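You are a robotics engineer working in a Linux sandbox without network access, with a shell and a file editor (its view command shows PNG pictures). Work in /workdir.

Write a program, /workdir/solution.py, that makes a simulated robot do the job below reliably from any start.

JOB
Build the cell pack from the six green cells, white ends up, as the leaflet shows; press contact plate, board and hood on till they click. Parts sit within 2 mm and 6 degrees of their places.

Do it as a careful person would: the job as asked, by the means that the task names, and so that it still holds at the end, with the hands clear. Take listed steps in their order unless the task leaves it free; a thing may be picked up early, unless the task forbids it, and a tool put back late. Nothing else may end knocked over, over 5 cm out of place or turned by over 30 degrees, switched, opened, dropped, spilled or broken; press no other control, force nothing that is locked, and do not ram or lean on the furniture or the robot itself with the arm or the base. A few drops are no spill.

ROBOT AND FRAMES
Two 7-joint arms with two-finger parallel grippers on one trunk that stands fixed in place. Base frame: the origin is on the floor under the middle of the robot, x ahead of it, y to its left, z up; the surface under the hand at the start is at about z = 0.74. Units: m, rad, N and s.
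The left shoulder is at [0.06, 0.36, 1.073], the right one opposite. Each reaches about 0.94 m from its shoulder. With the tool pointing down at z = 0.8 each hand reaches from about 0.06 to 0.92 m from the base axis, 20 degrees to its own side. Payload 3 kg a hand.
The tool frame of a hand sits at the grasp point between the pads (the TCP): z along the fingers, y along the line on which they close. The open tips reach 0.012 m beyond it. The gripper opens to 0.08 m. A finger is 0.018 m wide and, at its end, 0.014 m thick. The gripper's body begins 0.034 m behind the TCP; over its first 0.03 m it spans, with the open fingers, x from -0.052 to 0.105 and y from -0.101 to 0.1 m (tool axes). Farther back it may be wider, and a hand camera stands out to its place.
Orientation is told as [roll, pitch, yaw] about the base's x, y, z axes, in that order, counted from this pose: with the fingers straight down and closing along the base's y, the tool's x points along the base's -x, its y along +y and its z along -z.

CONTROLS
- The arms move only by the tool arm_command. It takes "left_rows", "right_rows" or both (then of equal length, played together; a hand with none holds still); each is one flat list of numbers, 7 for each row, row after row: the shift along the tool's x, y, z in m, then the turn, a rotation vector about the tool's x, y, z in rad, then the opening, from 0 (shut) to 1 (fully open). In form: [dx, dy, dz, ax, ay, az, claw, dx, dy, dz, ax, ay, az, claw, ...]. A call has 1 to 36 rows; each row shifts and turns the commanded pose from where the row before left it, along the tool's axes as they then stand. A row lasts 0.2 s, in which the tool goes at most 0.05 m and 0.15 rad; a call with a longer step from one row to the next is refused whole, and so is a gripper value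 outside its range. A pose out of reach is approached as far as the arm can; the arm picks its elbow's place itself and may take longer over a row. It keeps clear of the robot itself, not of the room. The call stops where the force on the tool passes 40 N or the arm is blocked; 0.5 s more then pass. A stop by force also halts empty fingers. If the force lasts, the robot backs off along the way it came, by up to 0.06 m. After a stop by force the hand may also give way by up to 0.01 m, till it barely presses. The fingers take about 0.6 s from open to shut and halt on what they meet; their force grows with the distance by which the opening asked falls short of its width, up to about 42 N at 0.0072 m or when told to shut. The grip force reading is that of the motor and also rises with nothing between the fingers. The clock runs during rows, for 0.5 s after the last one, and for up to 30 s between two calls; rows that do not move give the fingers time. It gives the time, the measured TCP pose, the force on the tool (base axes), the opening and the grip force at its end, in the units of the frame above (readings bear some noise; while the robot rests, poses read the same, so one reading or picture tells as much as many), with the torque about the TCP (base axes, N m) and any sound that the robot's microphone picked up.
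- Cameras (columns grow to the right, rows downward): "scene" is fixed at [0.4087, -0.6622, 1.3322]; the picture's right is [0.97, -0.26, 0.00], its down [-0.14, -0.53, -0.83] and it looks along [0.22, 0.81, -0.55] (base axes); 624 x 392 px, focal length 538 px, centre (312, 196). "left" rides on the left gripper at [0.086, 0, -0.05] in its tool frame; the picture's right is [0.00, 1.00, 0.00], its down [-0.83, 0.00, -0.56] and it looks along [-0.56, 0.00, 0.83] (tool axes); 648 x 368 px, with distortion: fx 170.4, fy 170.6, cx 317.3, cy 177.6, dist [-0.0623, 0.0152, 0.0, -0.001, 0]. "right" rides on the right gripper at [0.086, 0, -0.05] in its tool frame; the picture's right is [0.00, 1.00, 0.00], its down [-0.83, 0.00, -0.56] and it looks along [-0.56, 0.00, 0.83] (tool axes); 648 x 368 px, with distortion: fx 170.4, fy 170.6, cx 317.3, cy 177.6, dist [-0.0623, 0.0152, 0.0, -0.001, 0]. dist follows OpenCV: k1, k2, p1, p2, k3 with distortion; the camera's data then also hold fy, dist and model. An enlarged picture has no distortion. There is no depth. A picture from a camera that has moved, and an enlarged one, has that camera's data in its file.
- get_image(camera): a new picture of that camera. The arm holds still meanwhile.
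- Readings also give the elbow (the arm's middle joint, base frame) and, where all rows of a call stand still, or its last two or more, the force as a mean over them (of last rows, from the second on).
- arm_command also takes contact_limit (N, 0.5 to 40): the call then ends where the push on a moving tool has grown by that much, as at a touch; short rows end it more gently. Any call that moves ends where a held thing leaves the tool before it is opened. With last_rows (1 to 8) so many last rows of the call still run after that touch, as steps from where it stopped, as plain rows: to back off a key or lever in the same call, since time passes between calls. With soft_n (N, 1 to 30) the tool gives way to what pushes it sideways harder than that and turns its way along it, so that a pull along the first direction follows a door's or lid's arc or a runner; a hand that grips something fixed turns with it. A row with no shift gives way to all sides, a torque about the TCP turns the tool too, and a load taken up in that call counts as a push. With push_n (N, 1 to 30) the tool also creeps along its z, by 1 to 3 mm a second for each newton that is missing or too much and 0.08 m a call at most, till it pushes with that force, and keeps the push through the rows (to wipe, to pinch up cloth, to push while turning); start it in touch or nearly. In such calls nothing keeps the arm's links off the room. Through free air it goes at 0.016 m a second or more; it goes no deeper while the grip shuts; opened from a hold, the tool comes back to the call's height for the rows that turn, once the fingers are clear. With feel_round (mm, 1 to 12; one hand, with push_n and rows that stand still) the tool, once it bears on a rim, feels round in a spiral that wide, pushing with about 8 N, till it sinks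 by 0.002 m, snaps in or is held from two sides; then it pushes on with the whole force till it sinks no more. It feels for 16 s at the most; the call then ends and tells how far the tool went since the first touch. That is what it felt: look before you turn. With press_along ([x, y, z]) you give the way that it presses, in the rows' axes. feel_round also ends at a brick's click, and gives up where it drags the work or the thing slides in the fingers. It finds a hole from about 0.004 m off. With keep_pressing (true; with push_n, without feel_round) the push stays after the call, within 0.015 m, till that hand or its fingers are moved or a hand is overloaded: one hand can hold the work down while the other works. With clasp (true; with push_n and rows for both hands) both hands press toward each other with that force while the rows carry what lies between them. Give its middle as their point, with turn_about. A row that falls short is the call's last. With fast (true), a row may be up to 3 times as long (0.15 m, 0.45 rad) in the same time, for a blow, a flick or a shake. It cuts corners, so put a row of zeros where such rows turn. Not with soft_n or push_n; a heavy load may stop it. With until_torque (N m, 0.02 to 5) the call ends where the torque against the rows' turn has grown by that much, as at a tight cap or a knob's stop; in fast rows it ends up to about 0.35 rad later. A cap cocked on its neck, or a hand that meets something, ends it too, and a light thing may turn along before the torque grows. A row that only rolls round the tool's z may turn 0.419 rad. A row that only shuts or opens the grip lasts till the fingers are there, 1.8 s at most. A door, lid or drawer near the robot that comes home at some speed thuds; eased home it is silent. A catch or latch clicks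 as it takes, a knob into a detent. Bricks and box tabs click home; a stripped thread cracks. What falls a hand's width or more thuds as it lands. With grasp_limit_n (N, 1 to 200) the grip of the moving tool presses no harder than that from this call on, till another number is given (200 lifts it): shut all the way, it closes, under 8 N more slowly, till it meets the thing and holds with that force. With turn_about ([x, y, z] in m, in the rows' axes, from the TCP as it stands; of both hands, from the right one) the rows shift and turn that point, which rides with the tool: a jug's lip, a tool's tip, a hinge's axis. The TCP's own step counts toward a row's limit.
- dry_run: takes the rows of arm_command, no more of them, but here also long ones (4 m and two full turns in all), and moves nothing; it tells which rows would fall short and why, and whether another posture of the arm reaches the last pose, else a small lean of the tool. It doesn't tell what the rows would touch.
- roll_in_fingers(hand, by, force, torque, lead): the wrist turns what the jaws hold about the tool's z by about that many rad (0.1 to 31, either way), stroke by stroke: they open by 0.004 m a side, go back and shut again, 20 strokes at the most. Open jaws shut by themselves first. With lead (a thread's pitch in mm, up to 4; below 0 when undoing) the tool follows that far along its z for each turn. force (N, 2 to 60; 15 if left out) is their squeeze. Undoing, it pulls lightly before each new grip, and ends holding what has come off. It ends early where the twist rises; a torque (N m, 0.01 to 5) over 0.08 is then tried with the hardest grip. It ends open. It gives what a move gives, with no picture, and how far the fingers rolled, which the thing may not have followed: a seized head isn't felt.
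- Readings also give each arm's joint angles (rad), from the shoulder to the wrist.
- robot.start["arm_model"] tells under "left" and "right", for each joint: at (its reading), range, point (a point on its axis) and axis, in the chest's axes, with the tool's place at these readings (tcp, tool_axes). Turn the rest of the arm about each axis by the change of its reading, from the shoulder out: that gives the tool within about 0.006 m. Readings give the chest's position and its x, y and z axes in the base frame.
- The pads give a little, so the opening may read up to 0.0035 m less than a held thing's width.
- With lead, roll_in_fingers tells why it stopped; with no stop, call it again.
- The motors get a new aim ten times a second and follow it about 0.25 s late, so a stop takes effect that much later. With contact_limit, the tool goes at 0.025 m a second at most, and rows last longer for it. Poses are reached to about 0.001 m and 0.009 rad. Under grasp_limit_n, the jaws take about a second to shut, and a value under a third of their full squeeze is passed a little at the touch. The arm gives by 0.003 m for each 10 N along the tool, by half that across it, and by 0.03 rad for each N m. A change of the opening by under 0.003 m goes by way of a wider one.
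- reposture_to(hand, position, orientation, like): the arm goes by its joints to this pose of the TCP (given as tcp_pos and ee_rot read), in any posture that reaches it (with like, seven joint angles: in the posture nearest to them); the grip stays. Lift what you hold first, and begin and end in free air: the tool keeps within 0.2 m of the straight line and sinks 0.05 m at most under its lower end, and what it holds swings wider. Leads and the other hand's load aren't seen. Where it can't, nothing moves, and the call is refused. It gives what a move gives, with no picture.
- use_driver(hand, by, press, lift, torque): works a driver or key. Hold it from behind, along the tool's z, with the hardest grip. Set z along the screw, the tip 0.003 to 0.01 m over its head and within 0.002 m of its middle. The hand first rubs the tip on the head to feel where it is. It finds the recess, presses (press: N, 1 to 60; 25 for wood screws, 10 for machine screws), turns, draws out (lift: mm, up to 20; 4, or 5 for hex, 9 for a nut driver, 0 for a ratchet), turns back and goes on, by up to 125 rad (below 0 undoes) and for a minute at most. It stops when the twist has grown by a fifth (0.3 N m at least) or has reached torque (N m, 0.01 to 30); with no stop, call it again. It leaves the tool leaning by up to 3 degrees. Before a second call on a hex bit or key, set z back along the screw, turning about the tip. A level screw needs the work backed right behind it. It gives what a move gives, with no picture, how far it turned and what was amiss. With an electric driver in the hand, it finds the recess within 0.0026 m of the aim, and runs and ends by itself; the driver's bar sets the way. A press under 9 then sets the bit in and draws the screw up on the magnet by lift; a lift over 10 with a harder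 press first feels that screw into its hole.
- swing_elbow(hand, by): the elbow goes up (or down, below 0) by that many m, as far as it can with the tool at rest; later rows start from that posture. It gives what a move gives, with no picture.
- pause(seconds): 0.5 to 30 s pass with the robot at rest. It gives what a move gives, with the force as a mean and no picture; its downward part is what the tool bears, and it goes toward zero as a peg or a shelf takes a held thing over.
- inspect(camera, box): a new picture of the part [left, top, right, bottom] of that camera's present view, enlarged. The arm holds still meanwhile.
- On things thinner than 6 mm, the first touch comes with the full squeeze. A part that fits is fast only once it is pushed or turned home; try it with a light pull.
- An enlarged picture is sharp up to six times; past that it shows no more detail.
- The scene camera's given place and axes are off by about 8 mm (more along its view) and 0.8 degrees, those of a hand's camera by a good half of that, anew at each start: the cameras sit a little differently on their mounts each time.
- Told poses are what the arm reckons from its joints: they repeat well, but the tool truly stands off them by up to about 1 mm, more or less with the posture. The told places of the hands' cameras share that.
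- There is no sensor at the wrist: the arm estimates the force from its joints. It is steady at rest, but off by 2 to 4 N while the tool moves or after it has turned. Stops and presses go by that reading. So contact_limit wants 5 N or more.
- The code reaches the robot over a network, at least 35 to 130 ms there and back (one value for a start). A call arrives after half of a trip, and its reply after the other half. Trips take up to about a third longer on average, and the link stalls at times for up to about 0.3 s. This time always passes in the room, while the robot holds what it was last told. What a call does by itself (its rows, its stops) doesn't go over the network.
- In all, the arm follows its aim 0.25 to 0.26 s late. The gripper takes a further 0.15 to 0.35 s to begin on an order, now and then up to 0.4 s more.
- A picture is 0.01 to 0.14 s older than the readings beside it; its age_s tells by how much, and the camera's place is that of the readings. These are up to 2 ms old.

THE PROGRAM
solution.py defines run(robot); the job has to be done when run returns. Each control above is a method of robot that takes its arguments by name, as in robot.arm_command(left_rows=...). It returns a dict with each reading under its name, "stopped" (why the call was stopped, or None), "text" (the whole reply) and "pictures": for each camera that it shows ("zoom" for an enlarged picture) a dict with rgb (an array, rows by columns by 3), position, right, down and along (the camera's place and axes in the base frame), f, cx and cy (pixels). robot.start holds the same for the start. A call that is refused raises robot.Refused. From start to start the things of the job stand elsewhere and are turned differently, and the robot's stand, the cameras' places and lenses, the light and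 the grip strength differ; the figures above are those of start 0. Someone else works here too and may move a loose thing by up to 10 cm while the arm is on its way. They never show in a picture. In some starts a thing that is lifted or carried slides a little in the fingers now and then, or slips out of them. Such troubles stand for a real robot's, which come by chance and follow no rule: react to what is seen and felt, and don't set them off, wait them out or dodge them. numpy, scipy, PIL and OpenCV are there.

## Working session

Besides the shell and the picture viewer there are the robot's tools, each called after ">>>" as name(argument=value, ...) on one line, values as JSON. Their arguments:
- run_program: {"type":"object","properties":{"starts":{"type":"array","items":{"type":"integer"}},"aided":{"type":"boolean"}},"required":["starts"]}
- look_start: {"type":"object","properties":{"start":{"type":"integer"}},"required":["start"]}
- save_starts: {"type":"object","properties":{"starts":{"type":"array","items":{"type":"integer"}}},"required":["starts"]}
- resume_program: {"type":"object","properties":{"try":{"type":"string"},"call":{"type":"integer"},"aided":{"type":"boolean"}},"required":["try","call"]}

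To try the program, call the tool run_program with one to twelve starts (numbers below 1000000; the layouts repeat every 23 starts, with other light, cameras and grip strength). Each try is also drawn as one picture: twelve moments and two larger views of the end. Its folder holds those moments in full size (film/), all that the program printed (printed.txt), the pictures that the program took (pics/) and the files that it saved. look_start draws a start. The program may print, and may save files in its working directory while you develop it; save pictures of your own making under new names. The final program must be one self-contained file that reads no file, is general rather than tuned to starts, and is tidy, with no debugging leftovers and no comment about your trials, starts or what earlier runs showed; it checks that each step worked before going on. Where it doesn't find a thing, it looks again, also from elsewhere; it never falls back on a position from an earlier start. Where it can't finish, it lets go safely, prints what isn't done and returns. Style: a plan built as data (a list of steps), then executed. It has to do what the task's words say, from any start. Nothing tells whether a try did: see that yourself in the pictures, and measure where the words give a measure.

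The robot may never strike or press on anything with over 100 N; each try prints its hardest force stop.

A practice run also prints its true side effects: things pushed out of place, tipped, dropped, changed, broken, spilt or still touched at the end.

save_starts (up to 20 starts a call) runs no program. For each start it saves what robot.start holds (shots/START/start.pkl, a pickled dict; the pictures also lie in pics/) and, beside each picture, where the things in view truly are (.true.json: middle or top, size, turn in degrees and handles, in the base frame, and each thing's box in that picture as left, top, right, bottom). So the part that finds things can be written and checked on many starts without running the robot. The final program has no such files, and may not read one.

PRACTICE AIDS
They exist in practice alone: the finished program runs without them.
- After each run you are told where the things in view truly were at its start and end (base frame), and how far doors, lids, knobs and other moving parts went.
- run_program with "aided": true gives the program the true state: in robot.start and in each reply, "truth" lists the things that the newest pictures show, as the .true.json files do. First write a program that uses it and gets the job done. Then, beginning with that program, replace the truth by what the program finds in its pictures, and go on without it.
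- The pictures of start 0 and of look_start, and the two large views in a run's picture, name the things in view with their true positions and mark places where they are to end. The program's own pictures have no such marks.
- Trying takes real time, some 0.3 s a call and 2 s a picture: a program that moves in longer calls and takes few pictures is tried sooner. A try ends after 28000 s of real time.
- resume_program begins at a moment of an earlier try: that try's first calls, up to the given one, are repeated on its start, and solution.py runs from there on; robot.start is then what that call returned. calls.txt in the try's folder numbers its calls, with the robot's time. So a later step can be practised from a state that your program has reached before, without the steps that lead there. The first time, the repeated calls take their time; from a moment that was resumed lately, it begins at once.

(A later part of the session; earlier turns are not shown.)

```bash
cd /workdir && cat src/50_room.py src/60_look.py dev/spy.py dev/e8.py dev/exp.sh dev/ed.py dev/lib.py dev/plansim.py
```

```text
# ---------------------------------------------------------------- keeping clear

WALL_GAP = 55 * MM
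TRAVEL_HEIGHT = 0.145
CARRY_GAP = 12 * MM


def corners_of(solids):
    return np.vstack([solid.corners for solid in solids])


class Room:
    """The things that a hand has to keep clear of, with the table and the wall at the mat's left."""

    def __init__(self, bench, *left_out):
        self.level = bench.level
        self.wall = bench.mat.pose[1, 3] + MAT.half[1] + WALL_GAP
        self.things = bench.but(*left_out)
        self.cloud = np.vstack([np.zeros((0, 3))] + [thing.cloud for thing in self.things])

    def clearance(self, hand, solids):
        """How far the solids, given in the hand's frame, are from the things and the wall; 30 mm at the most."""
        corners, local = corners_of(solids), apply(inverse(hand), self.cloud)
        gaps = [30 * MM, self.wall - apply(hand, corners)[:, 1].max()]
        local = local[np.all((local > corners.min(axis=0) - 30 * MM) & (local < corners.max(axis=0) + 30 * MM), axis=1)]
        return min(gaps + [solid.distance(local).min() for solid in solids if len(local)])

    def over_table(self, hand, solids):
        return apply(hand, corners_of(solids))[:, 2].min() - self.level

    def route(self, arm, goal):
        """Waypoints that lift the empty hand over the things, take it round the leaflet and lower it to the goal."""
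        height = max(self.level + TRAVEL_HEIGHT, min(arm.aim[2, 3], goal[2, 3]))
        a, b = (at_height(p, max(p[2, 3], height)) for p in (arm.aim, goal))
        solids = hand_solids(FULL_OPENING)
        best, best_gap = None, -math.inf
        for limits in ((2, 2), (0.76, 2), (2, self.wall - 0.15), (0.72, self.wall - 0.15), (0.6, self.wall - 0.2)):
            route = [a, *(shifted(p, np.minimum(0, [*limits, 2] - p[:3, 3])) for p in (a, b)), b]
            gap = min(self.clearance(p, solids) for p in arm.along(route, step=0.03, swing=0.25))
            if gap > best_gap + 2 * MM:
                best, best_gap = route, gap
            if gap > 20 * MM:
                break
        route = [arm.aim, *best, goal]
        return [p for before, p in zip(route, route[1:]) if not close(before, p, 0.1 * MM, 0.001)] + [goal]

    def is_clear(self, arm, waypoints, opening):
        return all(self.clearance(hand, hand_solids(opening)) > 2 * MM for hand in arm.along(waypoints, step=0.02))

    def least_height(self, hand, solids):
        """The lowest height at which a loaded hand is well clear of all there; inf if there is none."""
        lowest = hand[2, 3] - self.over_table(hand, solids) + CARRY_GAP
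        best, best_gap = math.inf, 2 * MM
        for z in lowest + np.arange(0, 0.13, 0.01):
            gap = self.clearance(at_height(hand, z), solids)
            if gap > best_gap + 1 * MM:
                best, best_gap = z, gap
            if gap >= CARRY_GAP:
                break
        return best

    def low_path(self, arm, start, end, solids):
        """A path for a loaded hand, low over the mat and round things rather than over them. None if it is blocked."""
        way, paths = (end[:3, 3] - start[:3, 3]) * [1, 1, 0], []
        for detour in (0, 0.04, -0.04, 0.08, -0.08):
            aside = detour * unit(np.cross(Z, way))
            poses = arm.along([start, shifted(start, 0.3 * way), end], step=0.02, swing=0.12)
            bulge = np.minimum(1, 3 - 3 * np.abs(np.linspace(-1, 1, len(poses))))
            poses = [shifted(hand, share * aside) for hand, share in zip(poses, bulge)]
            if detour and not all(map(arm.reaches, poses[1:-1])):
                continue
            heights = np.array([self.least_height(hand, solids) for hand in poses])
            paths.append((heights.sum() + 1.5 * abs(detour), poses, heights))
        cost, poses, heights = min(paths, key=lambda path: path[0])
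        if math.isinf(cost):
            return None
        heights[0], heights[-1] = max(heights[0], start[2, 3]), max(heights[-1], end[2, 3])
        steps = np.abs(np.arange(len(poses))[:, None] - np.arange(len(poses)))
        eased = (heights - 0.04 * np.maximum(steps - 1, 0)).max(axis=1)
        return [at_height(hand, z) for hand, z in zip(poses, eased)] + [end]

    def space_at(self, places, above=0.0):
        """The level distance of each place from the things that rise above that height."""
        cloud = np.vstack([self.cloud[self.cloud[:, 2] > self.level + above], [9, 9, 9]])
        return cKDTree(cloud[:, :2]).query(places[:, :2])[0]


# ---------------------------------------------------------------- looking about

# Places of the camera round a thing: direction (degrees), distance, height, the hand's pitch and its turn aside.
ORBIT = ((-80, 0.08, 0.16, 0, 0), (-40, 0.14, 0.13, 0, 20), (-10, 0.03, 0.19, 20, 0),
         (20, 0.1, 0.22, 0, 0), (40, 0.12, 0.12, -15, -20), (75, 0.08, 0.16, 0, 0))
TWO_SIDES = ((35, 0.11, 0.14, 0, 0), (-35, 0.11, 0.14, 0, 0), (25, 0.19, 0.16, 0, 0), (-25, 0.19, 0.16, 0, 0))


class Looker:
    """Moves the empty hands about and keeps track of what is on the bench."""

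    def __init__(self, robot):
        self.robot = robot
        self.arms = [Arm(robot, side) for side in ("left", "right")]
        self.bench = Bench()
        self.busy = self.arms[0]

    def travel(self, arm, goal):
        if self.bench.mat is None:
            return arm.go(at_height(arm.aim, max(arm.aim[2, 3], goal[2, 3])), goal, goal)
        room, straight = Room(self.bench), arm.posture(arm.aim)
        route = room.route(arm, goal)
        wound = straight is not None and np.abs(straight - arm.angles).max() > 0.3
        if wound or not arm.can_follow([arm.aim, *route], arm.angles):
            arm.go(at_height(arm.aim, max(arm.aim[2, 3], room.level + TRAVEL_HEIGHT + 0.02)))
            if room.clearance(arm.aim, hand_solids(arm.opening)) > 25 * MM:
                arm.unwind()
            route = room.route(arm, goal)
            if not arm.can_follow([arm.aim, *route], arm.angles):
                raise Trouble(f"the {arm.side} arm has no free way")
        return arm.go(*route)

    def park(self, arm):
        if not close(arm.aim, arm.rest, 0.01, 0.05):
            self.travel(arm, arm.rest)

    def use(self, arm):
        """Gets the other arm out of this one's way."""
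        for other in self.arms:
            if other is not arm:
                self.park(other)
        self.busy = arm

    def viewpoints(self, arm, thing, orbit):
        """Those poses of the orbit round the thing that are in reach and clear."""
        room, poses = Room(self.bench), []
        for direction, distance, height, pitch, aside in orbit:
            yaw = arm.bearing(thing.middle) + math.radians(direction) * arm.sign
            axes = tool_axes(yaw + math.radians(aside) * arm.sign, math.radians(pitch))
            hand = pose(thing.middle - distance * heading(yaw) + height * Z - axes @ arm.mount[:3, 3], axes)
            hand = at_height(hand, max(hand[2, 3], self.bench.level + 0.12, thing.box()[:, 2].max() + 0.04))
            if (arm.reaches(hand) and room.clearance(hand, hand_solids(FULL_OPENING)) > 20 * MM
                    and arm.posture(hand) is not None):
                poses.append(hand)
        return poses

    def view_round(self, arm, thing, margin=15 * MM):
        """Close views of the thing from two sides, as far as the arm can get them."""
        self.use(arm)
        arm.opening, views = FULL_OPENING, []
        for hand in self.viewpoints(arm, thing, TWO_SIDES)[:2]:
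            self.travel(arm, hand)
            views.append(arm.look(thing.box(margin)))
        return views or [arm.look(thing.box(margin))]

    def examine(self, thing):
        """Measures how a thing lies, for it may lean on another."""
        arm = min(self.arms, key=lambda arm: np.linalg.norm(thing.middle - arm.shoulder) - 0.05 * (arm is self.busy))
        views = self.view_round(arm, thing)
        if len(views) > 1:
            score, where = Search(thing.shape, views, self.bench.screens(thing), slack=1 * MM).settled(thing.pose)
            log('examine',thing.shape.name,ps(thing.pose),'->',ps(where),round(score,2))
            if score < 0.5:
                self.bench.forget(thing)
                raise Trouble(f"the {thing.shape.name} is not where it was")
            thing.pose = where
            if is_upended(thing, views):
                thing.pose = where @ thing.shape.upended

    def sight(self, arm, thing):
        """Corrects the thing's place by a picture from where the hand is."""
        views, others = [arm.look(thing.box())], self.bench.but(thing)
        fits = [fit(thing.shape, views, thing.pose, LEVEL, others, reaches=reaches) for reaches in (NEAR, FAR)]
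        score, where = best_fit(thing.shape, views, fits, others)
        log('sight',thing.shape.name,ps(where),'d',((where-thing.pose)[:2,3]*1000).round(2),'%.2f'%np.degrees(wrap(yaw_of(where)-yaw_of(thing.pose))),round(score,2))
        if score < 0.45:
            if thing.shape is not self.bench.pack_shape:
                self.bench.forget(thing)
            raise Trouble(f"the {thing.shape.name} is not where it was")
        thing.pose = where
        if is_upended(thing, views):
            thing.pose = where @ thing.shape.upended
            raise Trouble("the cell lies the other way round")

    def check_surroundings(self, arm):
        """Someone may have moved a thing into the way."""
        views = [arm.look()]
        for thing in self.bench.things:
            near = np.linalg.norm(thing.middle - arm.pose[:3, 3]) < 0.3
            if near and thing.shape in self.bench.loose_shapes() and not thing.doubted:
                if self.bench.has_left(thing, views):
                    thing.doubted = True
                    raise Trouble(f"a {thing.shape.name} nearby seems to have moved")

    def calibrate_on(self, arm, thing):
        """Goes round the thing to find how the camera sits on the hand. Tells whether the views agreed."""
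        sightings, attitude = [], shifted(thing.pose, -thing.pose[:3, 3] * [1, 1, 0])
        for hand in self.viewpoints(arm, thing, ORBIT):
            self.travel(arm, hand)
            views = [arm.look(thing.box(30 * MM))]
            found = Search(thing.shape, views, slack=1.5 * MM).near([attitude], thing.pose[:3, 3], 27 * MM, 2)
            for _, where in found[:1]:
                where = fit(thing.shape, views, where, FREE, reaches=(4, 3, *NEAR))
                if agreement(thing.shape, views, where) > 0.55:
                    sightings.append((views[0], where))
        if len(sightings) < 5:
            log('cal few',len(sightings))
            return False
        mount, where, worst = fit_mount(thing, sightings, CAMERA_MOUNT)
        log('cal',arm.side,thing.shape.name,len(sightings),ms(mount),ps(where),'worst %.2f'%(worst/MM))
        if worst < 0.8 * MM:
            arm.mount = mount
        return arm.mount is mount

    def calibrate(self, arm):
        self.use(arm)
        for lookout in arm.lookouts():
            self.travel(arm, lookout)
            views, rough = arm.overlook(), Bench()
            rough.take_stock(views)
            self.bench, self.arms[0].wall = rough, Room(rough).wall
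            parts = [thing for thing in rough.things if thing.shape in (HOOD, TRAY, CELL, PLATE)]
            parts.sort(key=lambda thing: (-len(self.viewpoints(arm, thing, ORBIT)), thing.shape is PLATE,
                                          np.linalg.norm(thing.middle - arm.shoulder)))
            if any(self.calibrate_on(arm, thing) for thing in parts[:2]):
                return
        raise Trouble(f"the {arm.side} camera's views of a part don't agree")

    def tour(self, attempt=0):
        """Pictures of the whole mat from four places."""
        views = []
        for arm in sorted(self.arms, key=lambda arm: arm is not self.busy):
            self.use(arm)
            arm.opening = FULL_OPENING
            for lookout in arm.lookouts(attempt):
                self.travel(arm, lookout)
                views += arm.overlook()
        return views

    def survey(self, _step):
        for arm in self.arms:
            if arm.mount is CAMERA_MOUNT:
                self.calibrate(arm)
        views, bench = self.tour(), Bench()
        bench.take_stock(views)
        bench.update(views)
        bench.find(views, [DEAD_CELL])
        self.bench, self.arms[0].wall = bench, Room(bench).wall
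        for attempt in range(1, 4):
            if any(map(bench.lacking, PARTS)):
                bench.update(self.tour(attempt))
        for shape in PARTS:
            bench.one(shape)


# ---- development hooks
import pickle, time
np.set_printoptions(precision=4,suppress=True,linewidth=200)
def ps(p): return '[%.1f %.1f %.1f] yaw %.1f tilt %.1f'%(*(p[:3,3]*1000),np.degrees(yaw_of(p)),np.degrees(tilt_of(p)))
LOG=open('log.txt','w')
def log(*a): print(*a,file=LOG,flush=True)
class Spy:
    def __init__(s,r): s.r=r; s.start=r.start; s.Refused=r.Refused; s.n=0; s.truth=None
    def __getattr__(s,name):
        def call(**kw):
            s.n+=1; rep=getattr(s.r,name)(**kw); s.truth=rep.get('truth')
            if name=='arm_command':
                h='left' if 'left_rows' in kw else 'right'
                extra=[l for l in rep['text'].split('\n') if not l.startswith(('left_','right_','chest','time','left joints','right joints','stops so far'))]
                log('  #%d %.1f %s n%d'%(s.n,rep['time'],h[0],len(kw[h+'_rows'])//7),np.round(np.array(rep[h+'_tcp_pos'])*1000,1),rep[h+'_ee_rot'],'E',np.round(np.array(rep[h+'_elbow'])*1000).astype(int),'F',rep[h+'_force'],'w',rep[h+'_gripper_width'],rep[h+'_grip_force'],{k:v for k,v in kw.items() if 'rows' not in k} or '',' | '.join(e.split('; the commanded')[0].replace('the force on the tool changed by as much as was asked','touch') for e in extra))
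            elif name=='reposture_to': log('  #%d %.1f repost'%(s.n,rep['time']),kw['hand'],rep[kw['hand']+'_joint angles'],np.round(kw['like'],2),rep['stopped'])
            return rep
        return call
_look=Arm.look
def _spy_look(self,*a,**k):
    v=_look(self,*a,**k); v.n=self.robot.n
    pickle.dump(dict(png=cv2.imencode('.png',v.rgb.astype(np.uint8))[1],f=v.f,cx=v.centre[0],cy=v.centre[1],hand=v.hand,camera=v.camera,width=self.width,side=self.side,truth=self.robot.truth),open('v%04d.pkl'%v.n,'wb'))
    log('  #%d look f=%d'%(v.n,v.f))
    return v
Arm.look=_spy_look
def ms(m): return str(((m[:3,3]-CAMERA_MOUNT[:3,3])*1000).round(2))+str((turn_vector(m[:3,:3]@CAMERA_MOUNT[:3,:3].T)*1000).round(1))
SH={'cell tray':TRAY,'green cell':CELL,'contact plate':PLATE,'usb board':BOARD,'case hood':HOOD,'cell stand':STAND,'dead cell':DEAD_CELL,'board rest':REST,'leaflet':LEAFLET}
_run=run
def run(robot):
    robot=Spy(robot); t=time.time()
    try: _run(robot)
    except Exception:
        import traceback; log('CRASH',traceback.format_exc()); raise
    log('END calls',robot.n,'real %.0f'%(time.time()-t),'cpu %.0f'%time.process_time(),'MB',__import__('resource').getrusage(0).ru_maxrss//1024)
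#!/bin/bash
cd /workdir; cat src/[0-9]*.py dev/spy.py dev/$1 > solution.py
def sub(f,a,b):
    import glob
    f=glob.glob('/workdir/src/%s*'%f)[0];s=open(f).read();assert s.count(a)==1,(f,a,s.count(a));open(f,'w').write(s.replace(a,b))
def span(f,a,b,new):
    import glob
    f=glob.glob('/workdir/src/%s*'%f)[0];s=open(f).read();i=s.index(a);j=s.index(b,i) if b else len(s);open(f,'w').write(s[:i]+new+s[j:])
import glob,pickle,sys,time
for f in sorted(glob.glob('/workdir/src/[0-9]*.py')): exec(compile(open(f).read(),f,'exec'))
np.set_printoptions(precision=4,suppress=True,linewidth=200)
def log(*a): print(*a)
def draw(view,items,others=(),g=0.6,slack=0.5*MM):
    im=np.clip(255*(view.rgb[...,::-1]/max(np.percentile(view.rgb,99),60))**g,0,255).astype(np.uint8).copy()
    for shape,where in items:
        idx,pts,px,n=view.edges(shape,where,others); _,s=support(shape,view,where,others,slack)
        for p,ok in zip(px,s): cv2.circle(im,tuple(int(v*8) for v in p),7,(0,255,255) if ok>0.5 else (0,0,255),-1,cv2.LINE_AA,3)
    return im[::-1,::-1] if view.hand is not None else im
def sheet(ims,cols=3,sc=1,name='/workdir/dev/v.png'):
    ims=[cv2.resize(np.ascontiguousarray(i),None,fx=sc,fy=sc,interpolation=cv2.INTER_AREA) for i in ims]
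    h=max(i.shape[0] for i in ims);w=max(i.shape[1] for i in ims)
    W=np.zeros((h*((len(ims)+cols-1)//cols),w*cols,3),np.uint8)
    for k,i in enumerate(ims): W[k//cols*h:k//cols*h+i.shape[0],k%cols*w:k%cols*w+i.shape[1]]=i
    cv2.imwrite(name,W)
def ps(p): return '[%.1f %.1f %.1f] yaw %.1f tilt %.1f'%(*(p[:3,3]*1000),np.degrees(yaw_of(p)),np.degrees(tilt_of(p)))
def ms(m): d=inverse(CAMERA_MOUNT)@m; return str(((m[:3,3]-CAMERA_MOUNT[:3,3])*1000).round(2))+str((turn_vector(m[:3,:3]@CAMERA_MOUNT[:3,:3].T)*1000).round(1))
def rundir(r): a=str(r).split('_'); return glob.glob('/workdir/runs/%03d_start%s'%(int(a[0]),a[1] if len(a)>1 else '*'))[0]
def loadview(r,n):
    d=pickle.load(open(rundir(r)+'/v%04d.pkl'%int(n),'rb'));d['rgb']=cv2.imdecode(d['png'],1)
    v=View(d,d['camera'],d['hand'],d['width']);v.n=int(n);v.truth=d['truth'];v.side=d['side'];return v
def viewnums(r): return sorted(int(f[-8:-4]) for f in glob.glob(rundir(r)+'/v[0-9]*.pkl'))
def label(im,t): im=np.ascontiguousarray(im);cv2.putText(im,str(t),(3,16),0,0.55,(0,255,255),1);return im
# offline: can a fallen part be brought to an upright seating grasp?
exec(open('/workdir/dev/lib.py').read())
sys.path.insert(0,'/workdir/dev'); from lay import things
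LOGS=[]
def log(*a): LOGS.append(' '.join(map(str,a)))
SH={'cell tray':TRAY,'green cell':CELL,'contact plate':PLATE,'usb board':BOARD,'case hood':HOOD}
class R:
    def __init__(s,n): s.start=pickle.load(open(f'/workdir/shots/{n}/start.pkl','rb'))
def setup(n):
    J=Builder(R(n)); b=J.bench; T=things(n)
    st=[np.array(t['centre']) for t in T if t['name']=='cell stand']
    st=st[0]*[1,1,0] if st else np.array([.76,.3,0])
    P=lambda x,y,yaw=0: pose(st+[x,y,.74],turn(np.radians(yaw)*Z))
    b.mat=Thing(MAT,P(-.08,-.175))
    b.things=[Thing(LEAFLET,P(.224,-.19)),Thing(STAND,P(0,0,90)),Thing(DEAD_CELL,P(-.024,.072)),Thing(DEAD_CELL,P(.024,-.024)),Thing(REST,P(.05,-.325,90))]
    for t in T:
        if t['name'] in SH: b.things.append(Thing(SH[t['name']],pose([*t['centre'][:2],.74],turn(np.radians(t['yaw'])*Z))))
    J.arms[0].wall=Room(b).wall
    return J
def build(J,k):
    b=J.bench; tray=b.pack
    goals=[(g,c+0.6*abs(g[0,0])) for g,c in J.standing_goals(tray,0.48*X,3.0) if all(np.linalg.norm((g[:3,3]-a.shoulder)[:2])<0.72 for a in J.arms)]
    tray.pose=max(turned(min(goals,key=lambda e:e[1])[0],ACROSS),key=lambda w:w[0,1])
    for s in PLAN[2:2+k]: b.join(min(b.all(s.shape),key=lambda p:apart(p.pose,tray.pose)),s.pose)
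    s=PLAN[2+k]; return s,min(b.all(s.shape),key=lambda p:apart(p.pose,tray.pose))
def solve(J,s,part):
    def shift(m): m.thing.pose=m.goal
    def slide(thing,arm,start,by): thing.pose=shifted(thing.pose,by); log('slide',by)
    J.shift=shift; J.slide=slide
    for i in range(5):
        if J.plan(part,[(J.over_pack(x),0) for x in J.seats(s)],True): return i
        try: J.make_handy(part)
        except Trouble: return -1
    return -2
if __name__=='__main__':
    rng=np.random.default_rng(int(sys.argv[3]) if len(sys.argv)>3 else 0); res=[]; mode=sys.argv[1]; t0=time.time()
    for it in range(int(sys.argv[2])):
        n=it%23; J=setup(n); k={'hood':8,'plate':6,'board':7}.get(mode,rng.integers(6)); s,part=build(J,k); pack=J.bench.pack; p0=part.pose[:3,3].copy()
        while True:
            u=rng.random() if mode=='way' else 1
            c=(p0+u*(pack.pose[:3,3]-p0)+rng.normal(0,.035 if mode=='way' else .05,3))*[1,1,0]
            ways=lying(part.shape,.74) if part.shape in (CELL,HOOD) else upright(part.shape,.74)
            if mode=='up': ways=[pose(.74*Z)@CELL.upended]
            if mode=='stand': ways=[pose(.74*Z)]
            part.pose=shifted(ways[rng.integers(len(ways))],c)
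            if all(o.distance(part.cloud)>0 for o in J.bench.but(part)): break
        at=part.pose; gap=min((o.distance(part.cloud),o.shape.name) for o in J.bench.but(part)); LOGS.clear()
        r=solve(J,s,part); res.append(r)
        if r<0: print(n,k,r,len(LOGS),ps(at),'gap %.0f %s'%(gap[0]*1000,gap[1]))
    print(mode,dict(zip(*[x.tolist() for x in np.unique(res,return_counts=True)])),'%.1f s each'%((time.time()-t0)/len(res)))
```

```bash
cd /workdir && grep -n "STEP press the hood" runs/019_start34/log.txt | head -1; awk '/STEP press the hood/{f=1} f' runs/019_start34/log.txt | cut -c1-260 | head -70
```

```text
472:STEP press the hood on 0
STEP press the hood on 0
plan hood right 58 49.9 from [642.4 -231.2 810.0] yaw 12.5 tilt 0.0 to [429.0 -41.4 908.2] yaw 89.2 tilt 0.0 cost 0.02 gap 30.0
  #330 467.3 r n11 [ 643.2 -230.9  866.5] [0.002, 0.002, 0.217] E [ 266 -328 1324] F [-1.5, 0.0, 2.0] w 0.063 0.1  
  #331 look f=483
sight hood [643.3 -231.1 740.0] yaw 12.4 tilt 0.0 d [0.85 0.11] -0.09 1.0
  #332 look f=163
  #333 468.8 r n3 [ 643.8 -230.8  836.1] [0.002, 0.002, 0.219] E [ 281 -326 1311] F [-0.8, 1.0, 1.7] w 0.063 0.0  
  #334 469.9 r n3 [ 643.6 -230.8  837.2] [0.002, 0.002, 0.219] E [ 280 -326 1312] F [-1.8, 0.1, -0.2] w 0.063 0.0  
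  #335 471.8 r n2 [ 643.2 -230.5  809.6] [0.002, 0.002, 0.219] E [ 294 -323 1298] F [1.7, -1.5, 0.6] w 0.063 0.0 {'contact_limit': 8} 
  #336 473.5 r n1 [ 643.2 -230.5  809.7] [0.002, 0.002, 0.219] E [ 294 -323 1298] F [1.8, -0.5, -0.6] w 0.0498 42.6  
  #337 480.8 r n30 [430.6  16.6 908.2] [0.009, -0.002, 1.56] E [ 182 -284 1366] F [-3.2, -0.5, 0.3] w 0.0495 42.4  heard: snap
  #338 look f=320
held hood [0.1 -0.1 -69.7] yaw -0.1 tilt 0.2 -> [-6.2 -0.2 -68.5] yaw 0.6 tilt 2.7 0.35
  #339 look f=436
sight pack [429.0 -40.9 740.2] yaw -90.7 tilt 0.0 d [0.02 0.46] 0.05 0.83
  #340 482.4 r n3 [429.7 -37.6 907.7] [0.01, -0.046, 1.546] E [ 155 -301 1380] F [-1.3, 0.7, 0.0] w 0.0495 41.8  
  #341 483.4 r n2 [430.8 -34.4 897.1] [0.005, -0.04, 1.546] E [ 166 -298 1376] F [-3.1, 4.3, 19.4] w 0.0495 41.9  
TROUBLE the right hand stopped: the arm fell short
STEP press the hood on 1
  #342 484.1 r n1 [430.9 -34.5 896.7] [0.004, -0.04, 1.546] E [ 166 -298 1376] F [-2.6, 4.4, 16.0] w 0.0495 42.3  
  #343 487.6 r n23 [528.8 -39.9 885. ] [0.024, -0.051, 1.545] E [ 235 -302 1342] F [0.3, 0.4, -1.6] w 0.053 28.7  stopped in row 10 (right hand): the force on the tool passed its limit at 42 N (the readings are from after the stop)
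TROUBLE the right hand stopped: the force on the tool passed its limit at 42 N (the readings are from after the stop)
STEP press the hood on 2
  #344 488.3 r n1 [527.4 -39.7 886.1] [0.016, -0.053, 1.55] E [ 234 -302 1343] F [-1.8, 0.1, -0.1] w 0.053 42.0  
  #345 491.3 r n16 [530.5 -68.5 878. ] [0.046, -0.07, 1.539] E [ 235 -313 1345] F [-1.1, -0.4, 5.3] w 0.0548 41.7  heard: pop | stopped in row 7 (right hand): the force on the tool passed its limit at 44 N (the readings are from after the stop)
TROUBLE the right hand stopped: the force on the tool passed its limit at 44 N (the readings are from after the stop)
STEP press the hood on 3
  #346 492.1 r n1 [530.  -68.2 878.8] [0.043, -0.068, 1.541] E [ 234 -313 1345] F [-2.8, 0.7, 5.3] w 0.0545 40.4  
  #347 494.9 r n15 [ 535.8 -105.3  879.1] [0.056, -0.098, 1.537] E [ 229 -327 1351] F [0.3, -0.6, 6.3] w 0.0532 41.1  heard: snap, pop | stopped in row 7 (right hand): the force on the tool passed its limit at 41 N (the readings are from after the stop)
TROUBLE the right hand stopped: the force on the tool passed its limit at 41 N (the readings are from after the stop)
STEP press the hood on 4
  #348 495.7 r n1 [ 535.3 -105.7  878.8] [0.054, -0.094, 1.538] E [ 228 -327 1351] F [-1.3, -3.0, 2.5] w 0.0532 41.5  
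  #349 499.1 r n13 [ 508.1 -199.5  822.1] [0.053, -0.091, 1.541] E [ 234 -352 1350] F [-3.8, -1.0, -0.9] w 0.0508 39.7  
TROUBLE the hood has slipped
STEP press the hood on 5
  #350 499.9 r n1 [ 508.2 -199.4  822.1] [0.053, -0.091, 1.541] E [ 234 -352 1350] F [-2.6, -1.3, -1.1] w 0.0508 39.8  
  #351 501.7 r n6 [ 508.1 -199.3  822.1] [0.05, -0.091, 1.541] E [ 234 -352 1350] F [-2.2, -0.7, -1.6] w 0.0508 40.0  
  #352 502.8 r n6 [ 508.1 -199.4  822.1] [0.052, -0.091, 1.541] E [ 234 -352 1349] F [0.6, 0.1, 3.3] w 0.0508 39.7 {'contact_limit': 5} stopped in row 2 (right hand): touch
  #353 504.4 r n1 [ 508.1 -199.4  822.1] [0.052, -0.091, 1.541] E [ 234 -352 1350] F [-0.5, -0.7, 3.2] w 0.0638 0.0  
  #354 505.6 r n3 [ 510.1 -199.5  866. ] [0.052, -0.092, 1.541] E [ 198 -348 1369] F [0.4, 1.1, 0.3] w 0.0638 0.1  
  #355 506.8 r n3 [ 509.4 -199.5  959.6] [0.051, -0.091, 1.541] E [ 124 -331 1392] F [-1.1, 1.9, 1.8] w 0.0638 0.1  
  #356 507.9 r n1 [ 509.4 -199.4  959.5] [0.051, -0.091, 1.541] E [ 125 -331 1392] F [-1.4, 0.1, 1.7] w 0.0798 0.0  
  #357 509.4 repost right [0.038, -0.038, 0.279, 2.423, 0.162, 0.778, -1.344] [ 0.18 -0.04  0.14  2.42  0.15  0.78 -1.34] None
  #358 512.8 r n14 [ 419.7   -0.1 1099.8] [0.003, -0.08, 0.0] E [  50 -310 1396] F [4.6, -0.1, 2.3] w 0.0798 0.0  
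  #359 look f=460
  #360 look f=227
  #361 514.9 r n6 [ 460.2 -200.3 1099.8] [0.0, -0.08, 0.351] E [  -4 -342 1393] F [2.8, 0.0, 1.5] w 0.0798 0.0  
  #362 look f=460
  #363 look f=227
  #364 516.8 r n6 [ 379.4 -330.   959.6] [0.002, -0.002, 0.398] E [ -35 -348 1385] F [1.7, 0.0, 2.8] w 0.0798 0.1  
  #365 518.8 l n7 [ 380.7  119.9 1100.8] [-0.004, -0.079, 0.105] E [ -41  361 1384] F [1.4, -0.6, 0.2] w 0.0798 0.0  
  #366 look f=460
  #367 look f=227
  #368 521.1 l n7 [ 520.4  311.3 1099.8] [-0.002, -0.08, -0.097] E [  39  364 1399] F [3.0, -2.0, 1.3] w 0.0798 0.0  
  #369 look f=460
  #370 look f=227
found hood [501.7 -173.2 775.6] yaw -83.7 tilt 90.0 0.78
gone pack [429.0 -40.9 740.2] yaw -90.7 tilt 0.0
found pack [469.3 -56.4 740.0] yaw 31.9 tilt 0.0 0.77
  #371 553.0 l n6 [380.1 329.8 960.2] [0.002, 0.003, -0.396] E [ -31  379 1386] F [1.5, -0.7, 0.4] w 0.0798 0.1  
  #372 555.0 r n7 [ 478.2 -201.8  865.8] [0.002, -0.002, -0.293] E [ 171 -334 1379] F [3.9, 0.2, 3.1] w 0.0798 0.0  
  #373 look f=447
  #374 558.1 r n12 [ 485.9 -236.3  865.5] [0.0, 0.0, 0.929] E [ 171 -342 1380] F [0.7, -0.7, 0.3] w 0.0798 0.1  
  #375 look f=430
examine hood [501.7 -173.2 775.6] yaw -83.7 tilt 90.0 -> [502.1 -172.5 775.6] yaw -83.7 tilt 90.0 0.7
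plan hood right 58 49.9 from [510.1 -244.6 775.6] yaw -83.7 tilt 40.0 to [607.3 -160.9 812.6] yaw -60.0 tilt 50.0 cost 1.56 gap 30.0
  #376 564.5 r n26 [ 509.6 -245.5  861. ] [0.0, 0.696, -1.461] E [ 211 -374 1362] F [5.5, 0.9, 3.3] w 0.0628 0.0  
  #377 look f=590
sight hood [501.4 -172.7 775.6] yaw -83.7 tilt 90.0 d [-0.68 -0.25] -0.04 0.98
  #378 look f=163
```

```bash
cd /workdir && cat dev/show2.py; sed -n 440,472p runs/019_start34/log.txt | cut -c1-220; ls runs/019_start34 | grep -v pkl; python dev/show2.py 2 1 19_34:329 19_34:331 19_34:338 19_34:339
```

```text
# show2.py cols scale run:n run:n ...
exec(open('/workdir/dev/lib.py').read())
sheet([label(draw(loadview(*a.split(':')),[]),a) for a in sys.argv[3:]],int(sys.argv[1]),float(sys.argv[2]))
  #305 look f=163
  #306 428.7 r n3 [613.6 -60.9 769.5] [0.0, 0.0, 1.571] E [ 322 -284 1252] F [-5.1, -0.4, -0.2] w 0.058 0.2  
  #307 429.9 r n3 [614.2 -61.2 769.5] [0.0, 0.0, 1.571] E [ 323 -285 1252] F [-4.1, -1.4, -2.1] w 0.058 0.1  
  #308 431.2 r n2 [614.5 -61.4 755. ] [0.0, 0.0, 1.571] E [ 328 -282 1243] F [1.3, 1.5, 0.5] w 0.058 0.0 {'contact_limit': 8} 
  #309 432.9 r n1 [614.4 -61.5 754.7] [0.0, 0.0, 1.571] E [ 328 -282 1243] F [1.9, 1.0, 1.3] w 0.044 42.4  
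  #310 439.9 r n28 [457.5 -43.1 842.4] [0.0, 0.002, -0.009] E [ 197 -259 1352] F [3.3, 2.4, 0.1] w 0.044 42.9  
  #311 look f=612
held board [0.7 0.0 -14.7] yaw -90.1 tilt 0.0 -> [-0.0 -0.2 -15.8] yaw -90.0 tilt 4.5 0.52
  #312 look f=463
sight pack [428.5 -42.0 740.4] yaw -90.7 tilt 0.0 d [ 0.12 -0.14] -0.03 0.99
  #313 441.4 r n2 [427.  -42.5 842.1] [0.0, -0.077, -0.01] E [ 178 -260 1361] F [4.0, -2.1, 1.7] w 0.044 42.8  
  #314 442.3 r n2 [426.9 -42.3 836.2] [0.0, -0.077, -0.01] E [ 181 -257 1358] F [3.7, 0.3, 1.9] w 0.044 42.8  
  #315 443.5 r n3 [426.9 -42.3 836. ] [0.0, -0.077, -0.01] E [ 181 -257 1358] F [3.4, -0.7, 1.6] w 0.044 43.1  
  #316 444.7 r n3 [428.  -41.9 836.2] [0.0, -0.077, -0.01] E [ 182 -257 1358] F [2.9, -0.1, -1.0] w 0.044 42.9  
  #317 445.8 r n3 [426.7 -41.5 836.4] [0.0, -0.077, -0.01] E [ 181 -257 1358] F [4.3, 1.2, 1.0] w 0.044 43.0  
  #318 447.4 r n5 [427.1 -41.6 829.4] [0.0, -0.075, -0.011] E [ 186 -254 1355] F [-0.7, 0.4, 1.9] w 0.044 42.9 {'contact_limit': 6} stopped in row 5 (right hand): touch
DOWN [-0.2   0.18  2.02] short -2.0
  #319 449.6 r n8 [427.2 -41.3 829.1] [0.0, -0.075, -0.011] E [ 186 -253 1355] F [-1.7, -2.7, 9.9] w 0.044 43.2 {'push_n': 10} 
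PUSH 10 829.1 0
  #320 451.8 r n8 [427.6 -40.9 828.4] [0.0, -0.068, -0.011] E [ 187 -253 1354] F [-5.1, -4.6, 17.8] w 0.044 42.8 {'push_n': 18} heard: snap
PUSH 18 828.4 1
  #321 453.4 r n5 [427.  -42.  829.1] [0.0, -0.075, -0.01] E [ 186 -254 1355] F [-2.8, -2.5, 2.2] w 0.044 43.1 {'push_n': 2} heard: pop
  #322 454.8 r n1 [427.1 -41.9 829.1] [0.0, -0.075, -0.01] E [ 186 -254 1355] F [-0.2, -1.0, 2.7] w 0.052 0.6  
  #323 456.0 r n3 [426.5 -42.  873.3] [0.0, -0.075, -0.01] E [ 159 -276 1373] F [-0.5, -0.2, 2.5] w 0.052 0.0  
  #324 457.3 r n1 [426.8 -42.  904.2] [0.0, -0.075, -0.01] E [ 141 -291 1382] F [-0.3, 0.3, 0.8] w 0.08 0.0  
  #325 458.6 repost right [0.363, 0.079, 0.353, 2.482, -0.155, 0.534, 0.855] [ 0.34  0.08  0.38  2.48 -0.16  0.53  0.86] None
  #326 460.0 r n4 [398.2 -42.5 874.5] [0.002, -0.002, 0.101] E [ 156 -291 1377] F [1.1, -1.1, -1.4] w 0.08 0.1  
  #327 look f=545
  #328 463.1 r n12 [418.7 -70.6 874.2] [0.005, 0.0, 1.323] E [ 161 -300 1378] F [-4.3, -0.2, 1.6] w 0.08 0.0  
  #329 look f=457
size [429.0 -41.4 740.2] yaw -90.8 tilt 0.0 d [ 0.49  0.58 -0.27] 0.96
REL board [0.3 0.2 1.4] yaw 0.2 tilt 0.3 0.89 True
STEP press the hood on 0
calls.txt
film
film.png
log.txt
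pics
printed.txt
solution.py
```

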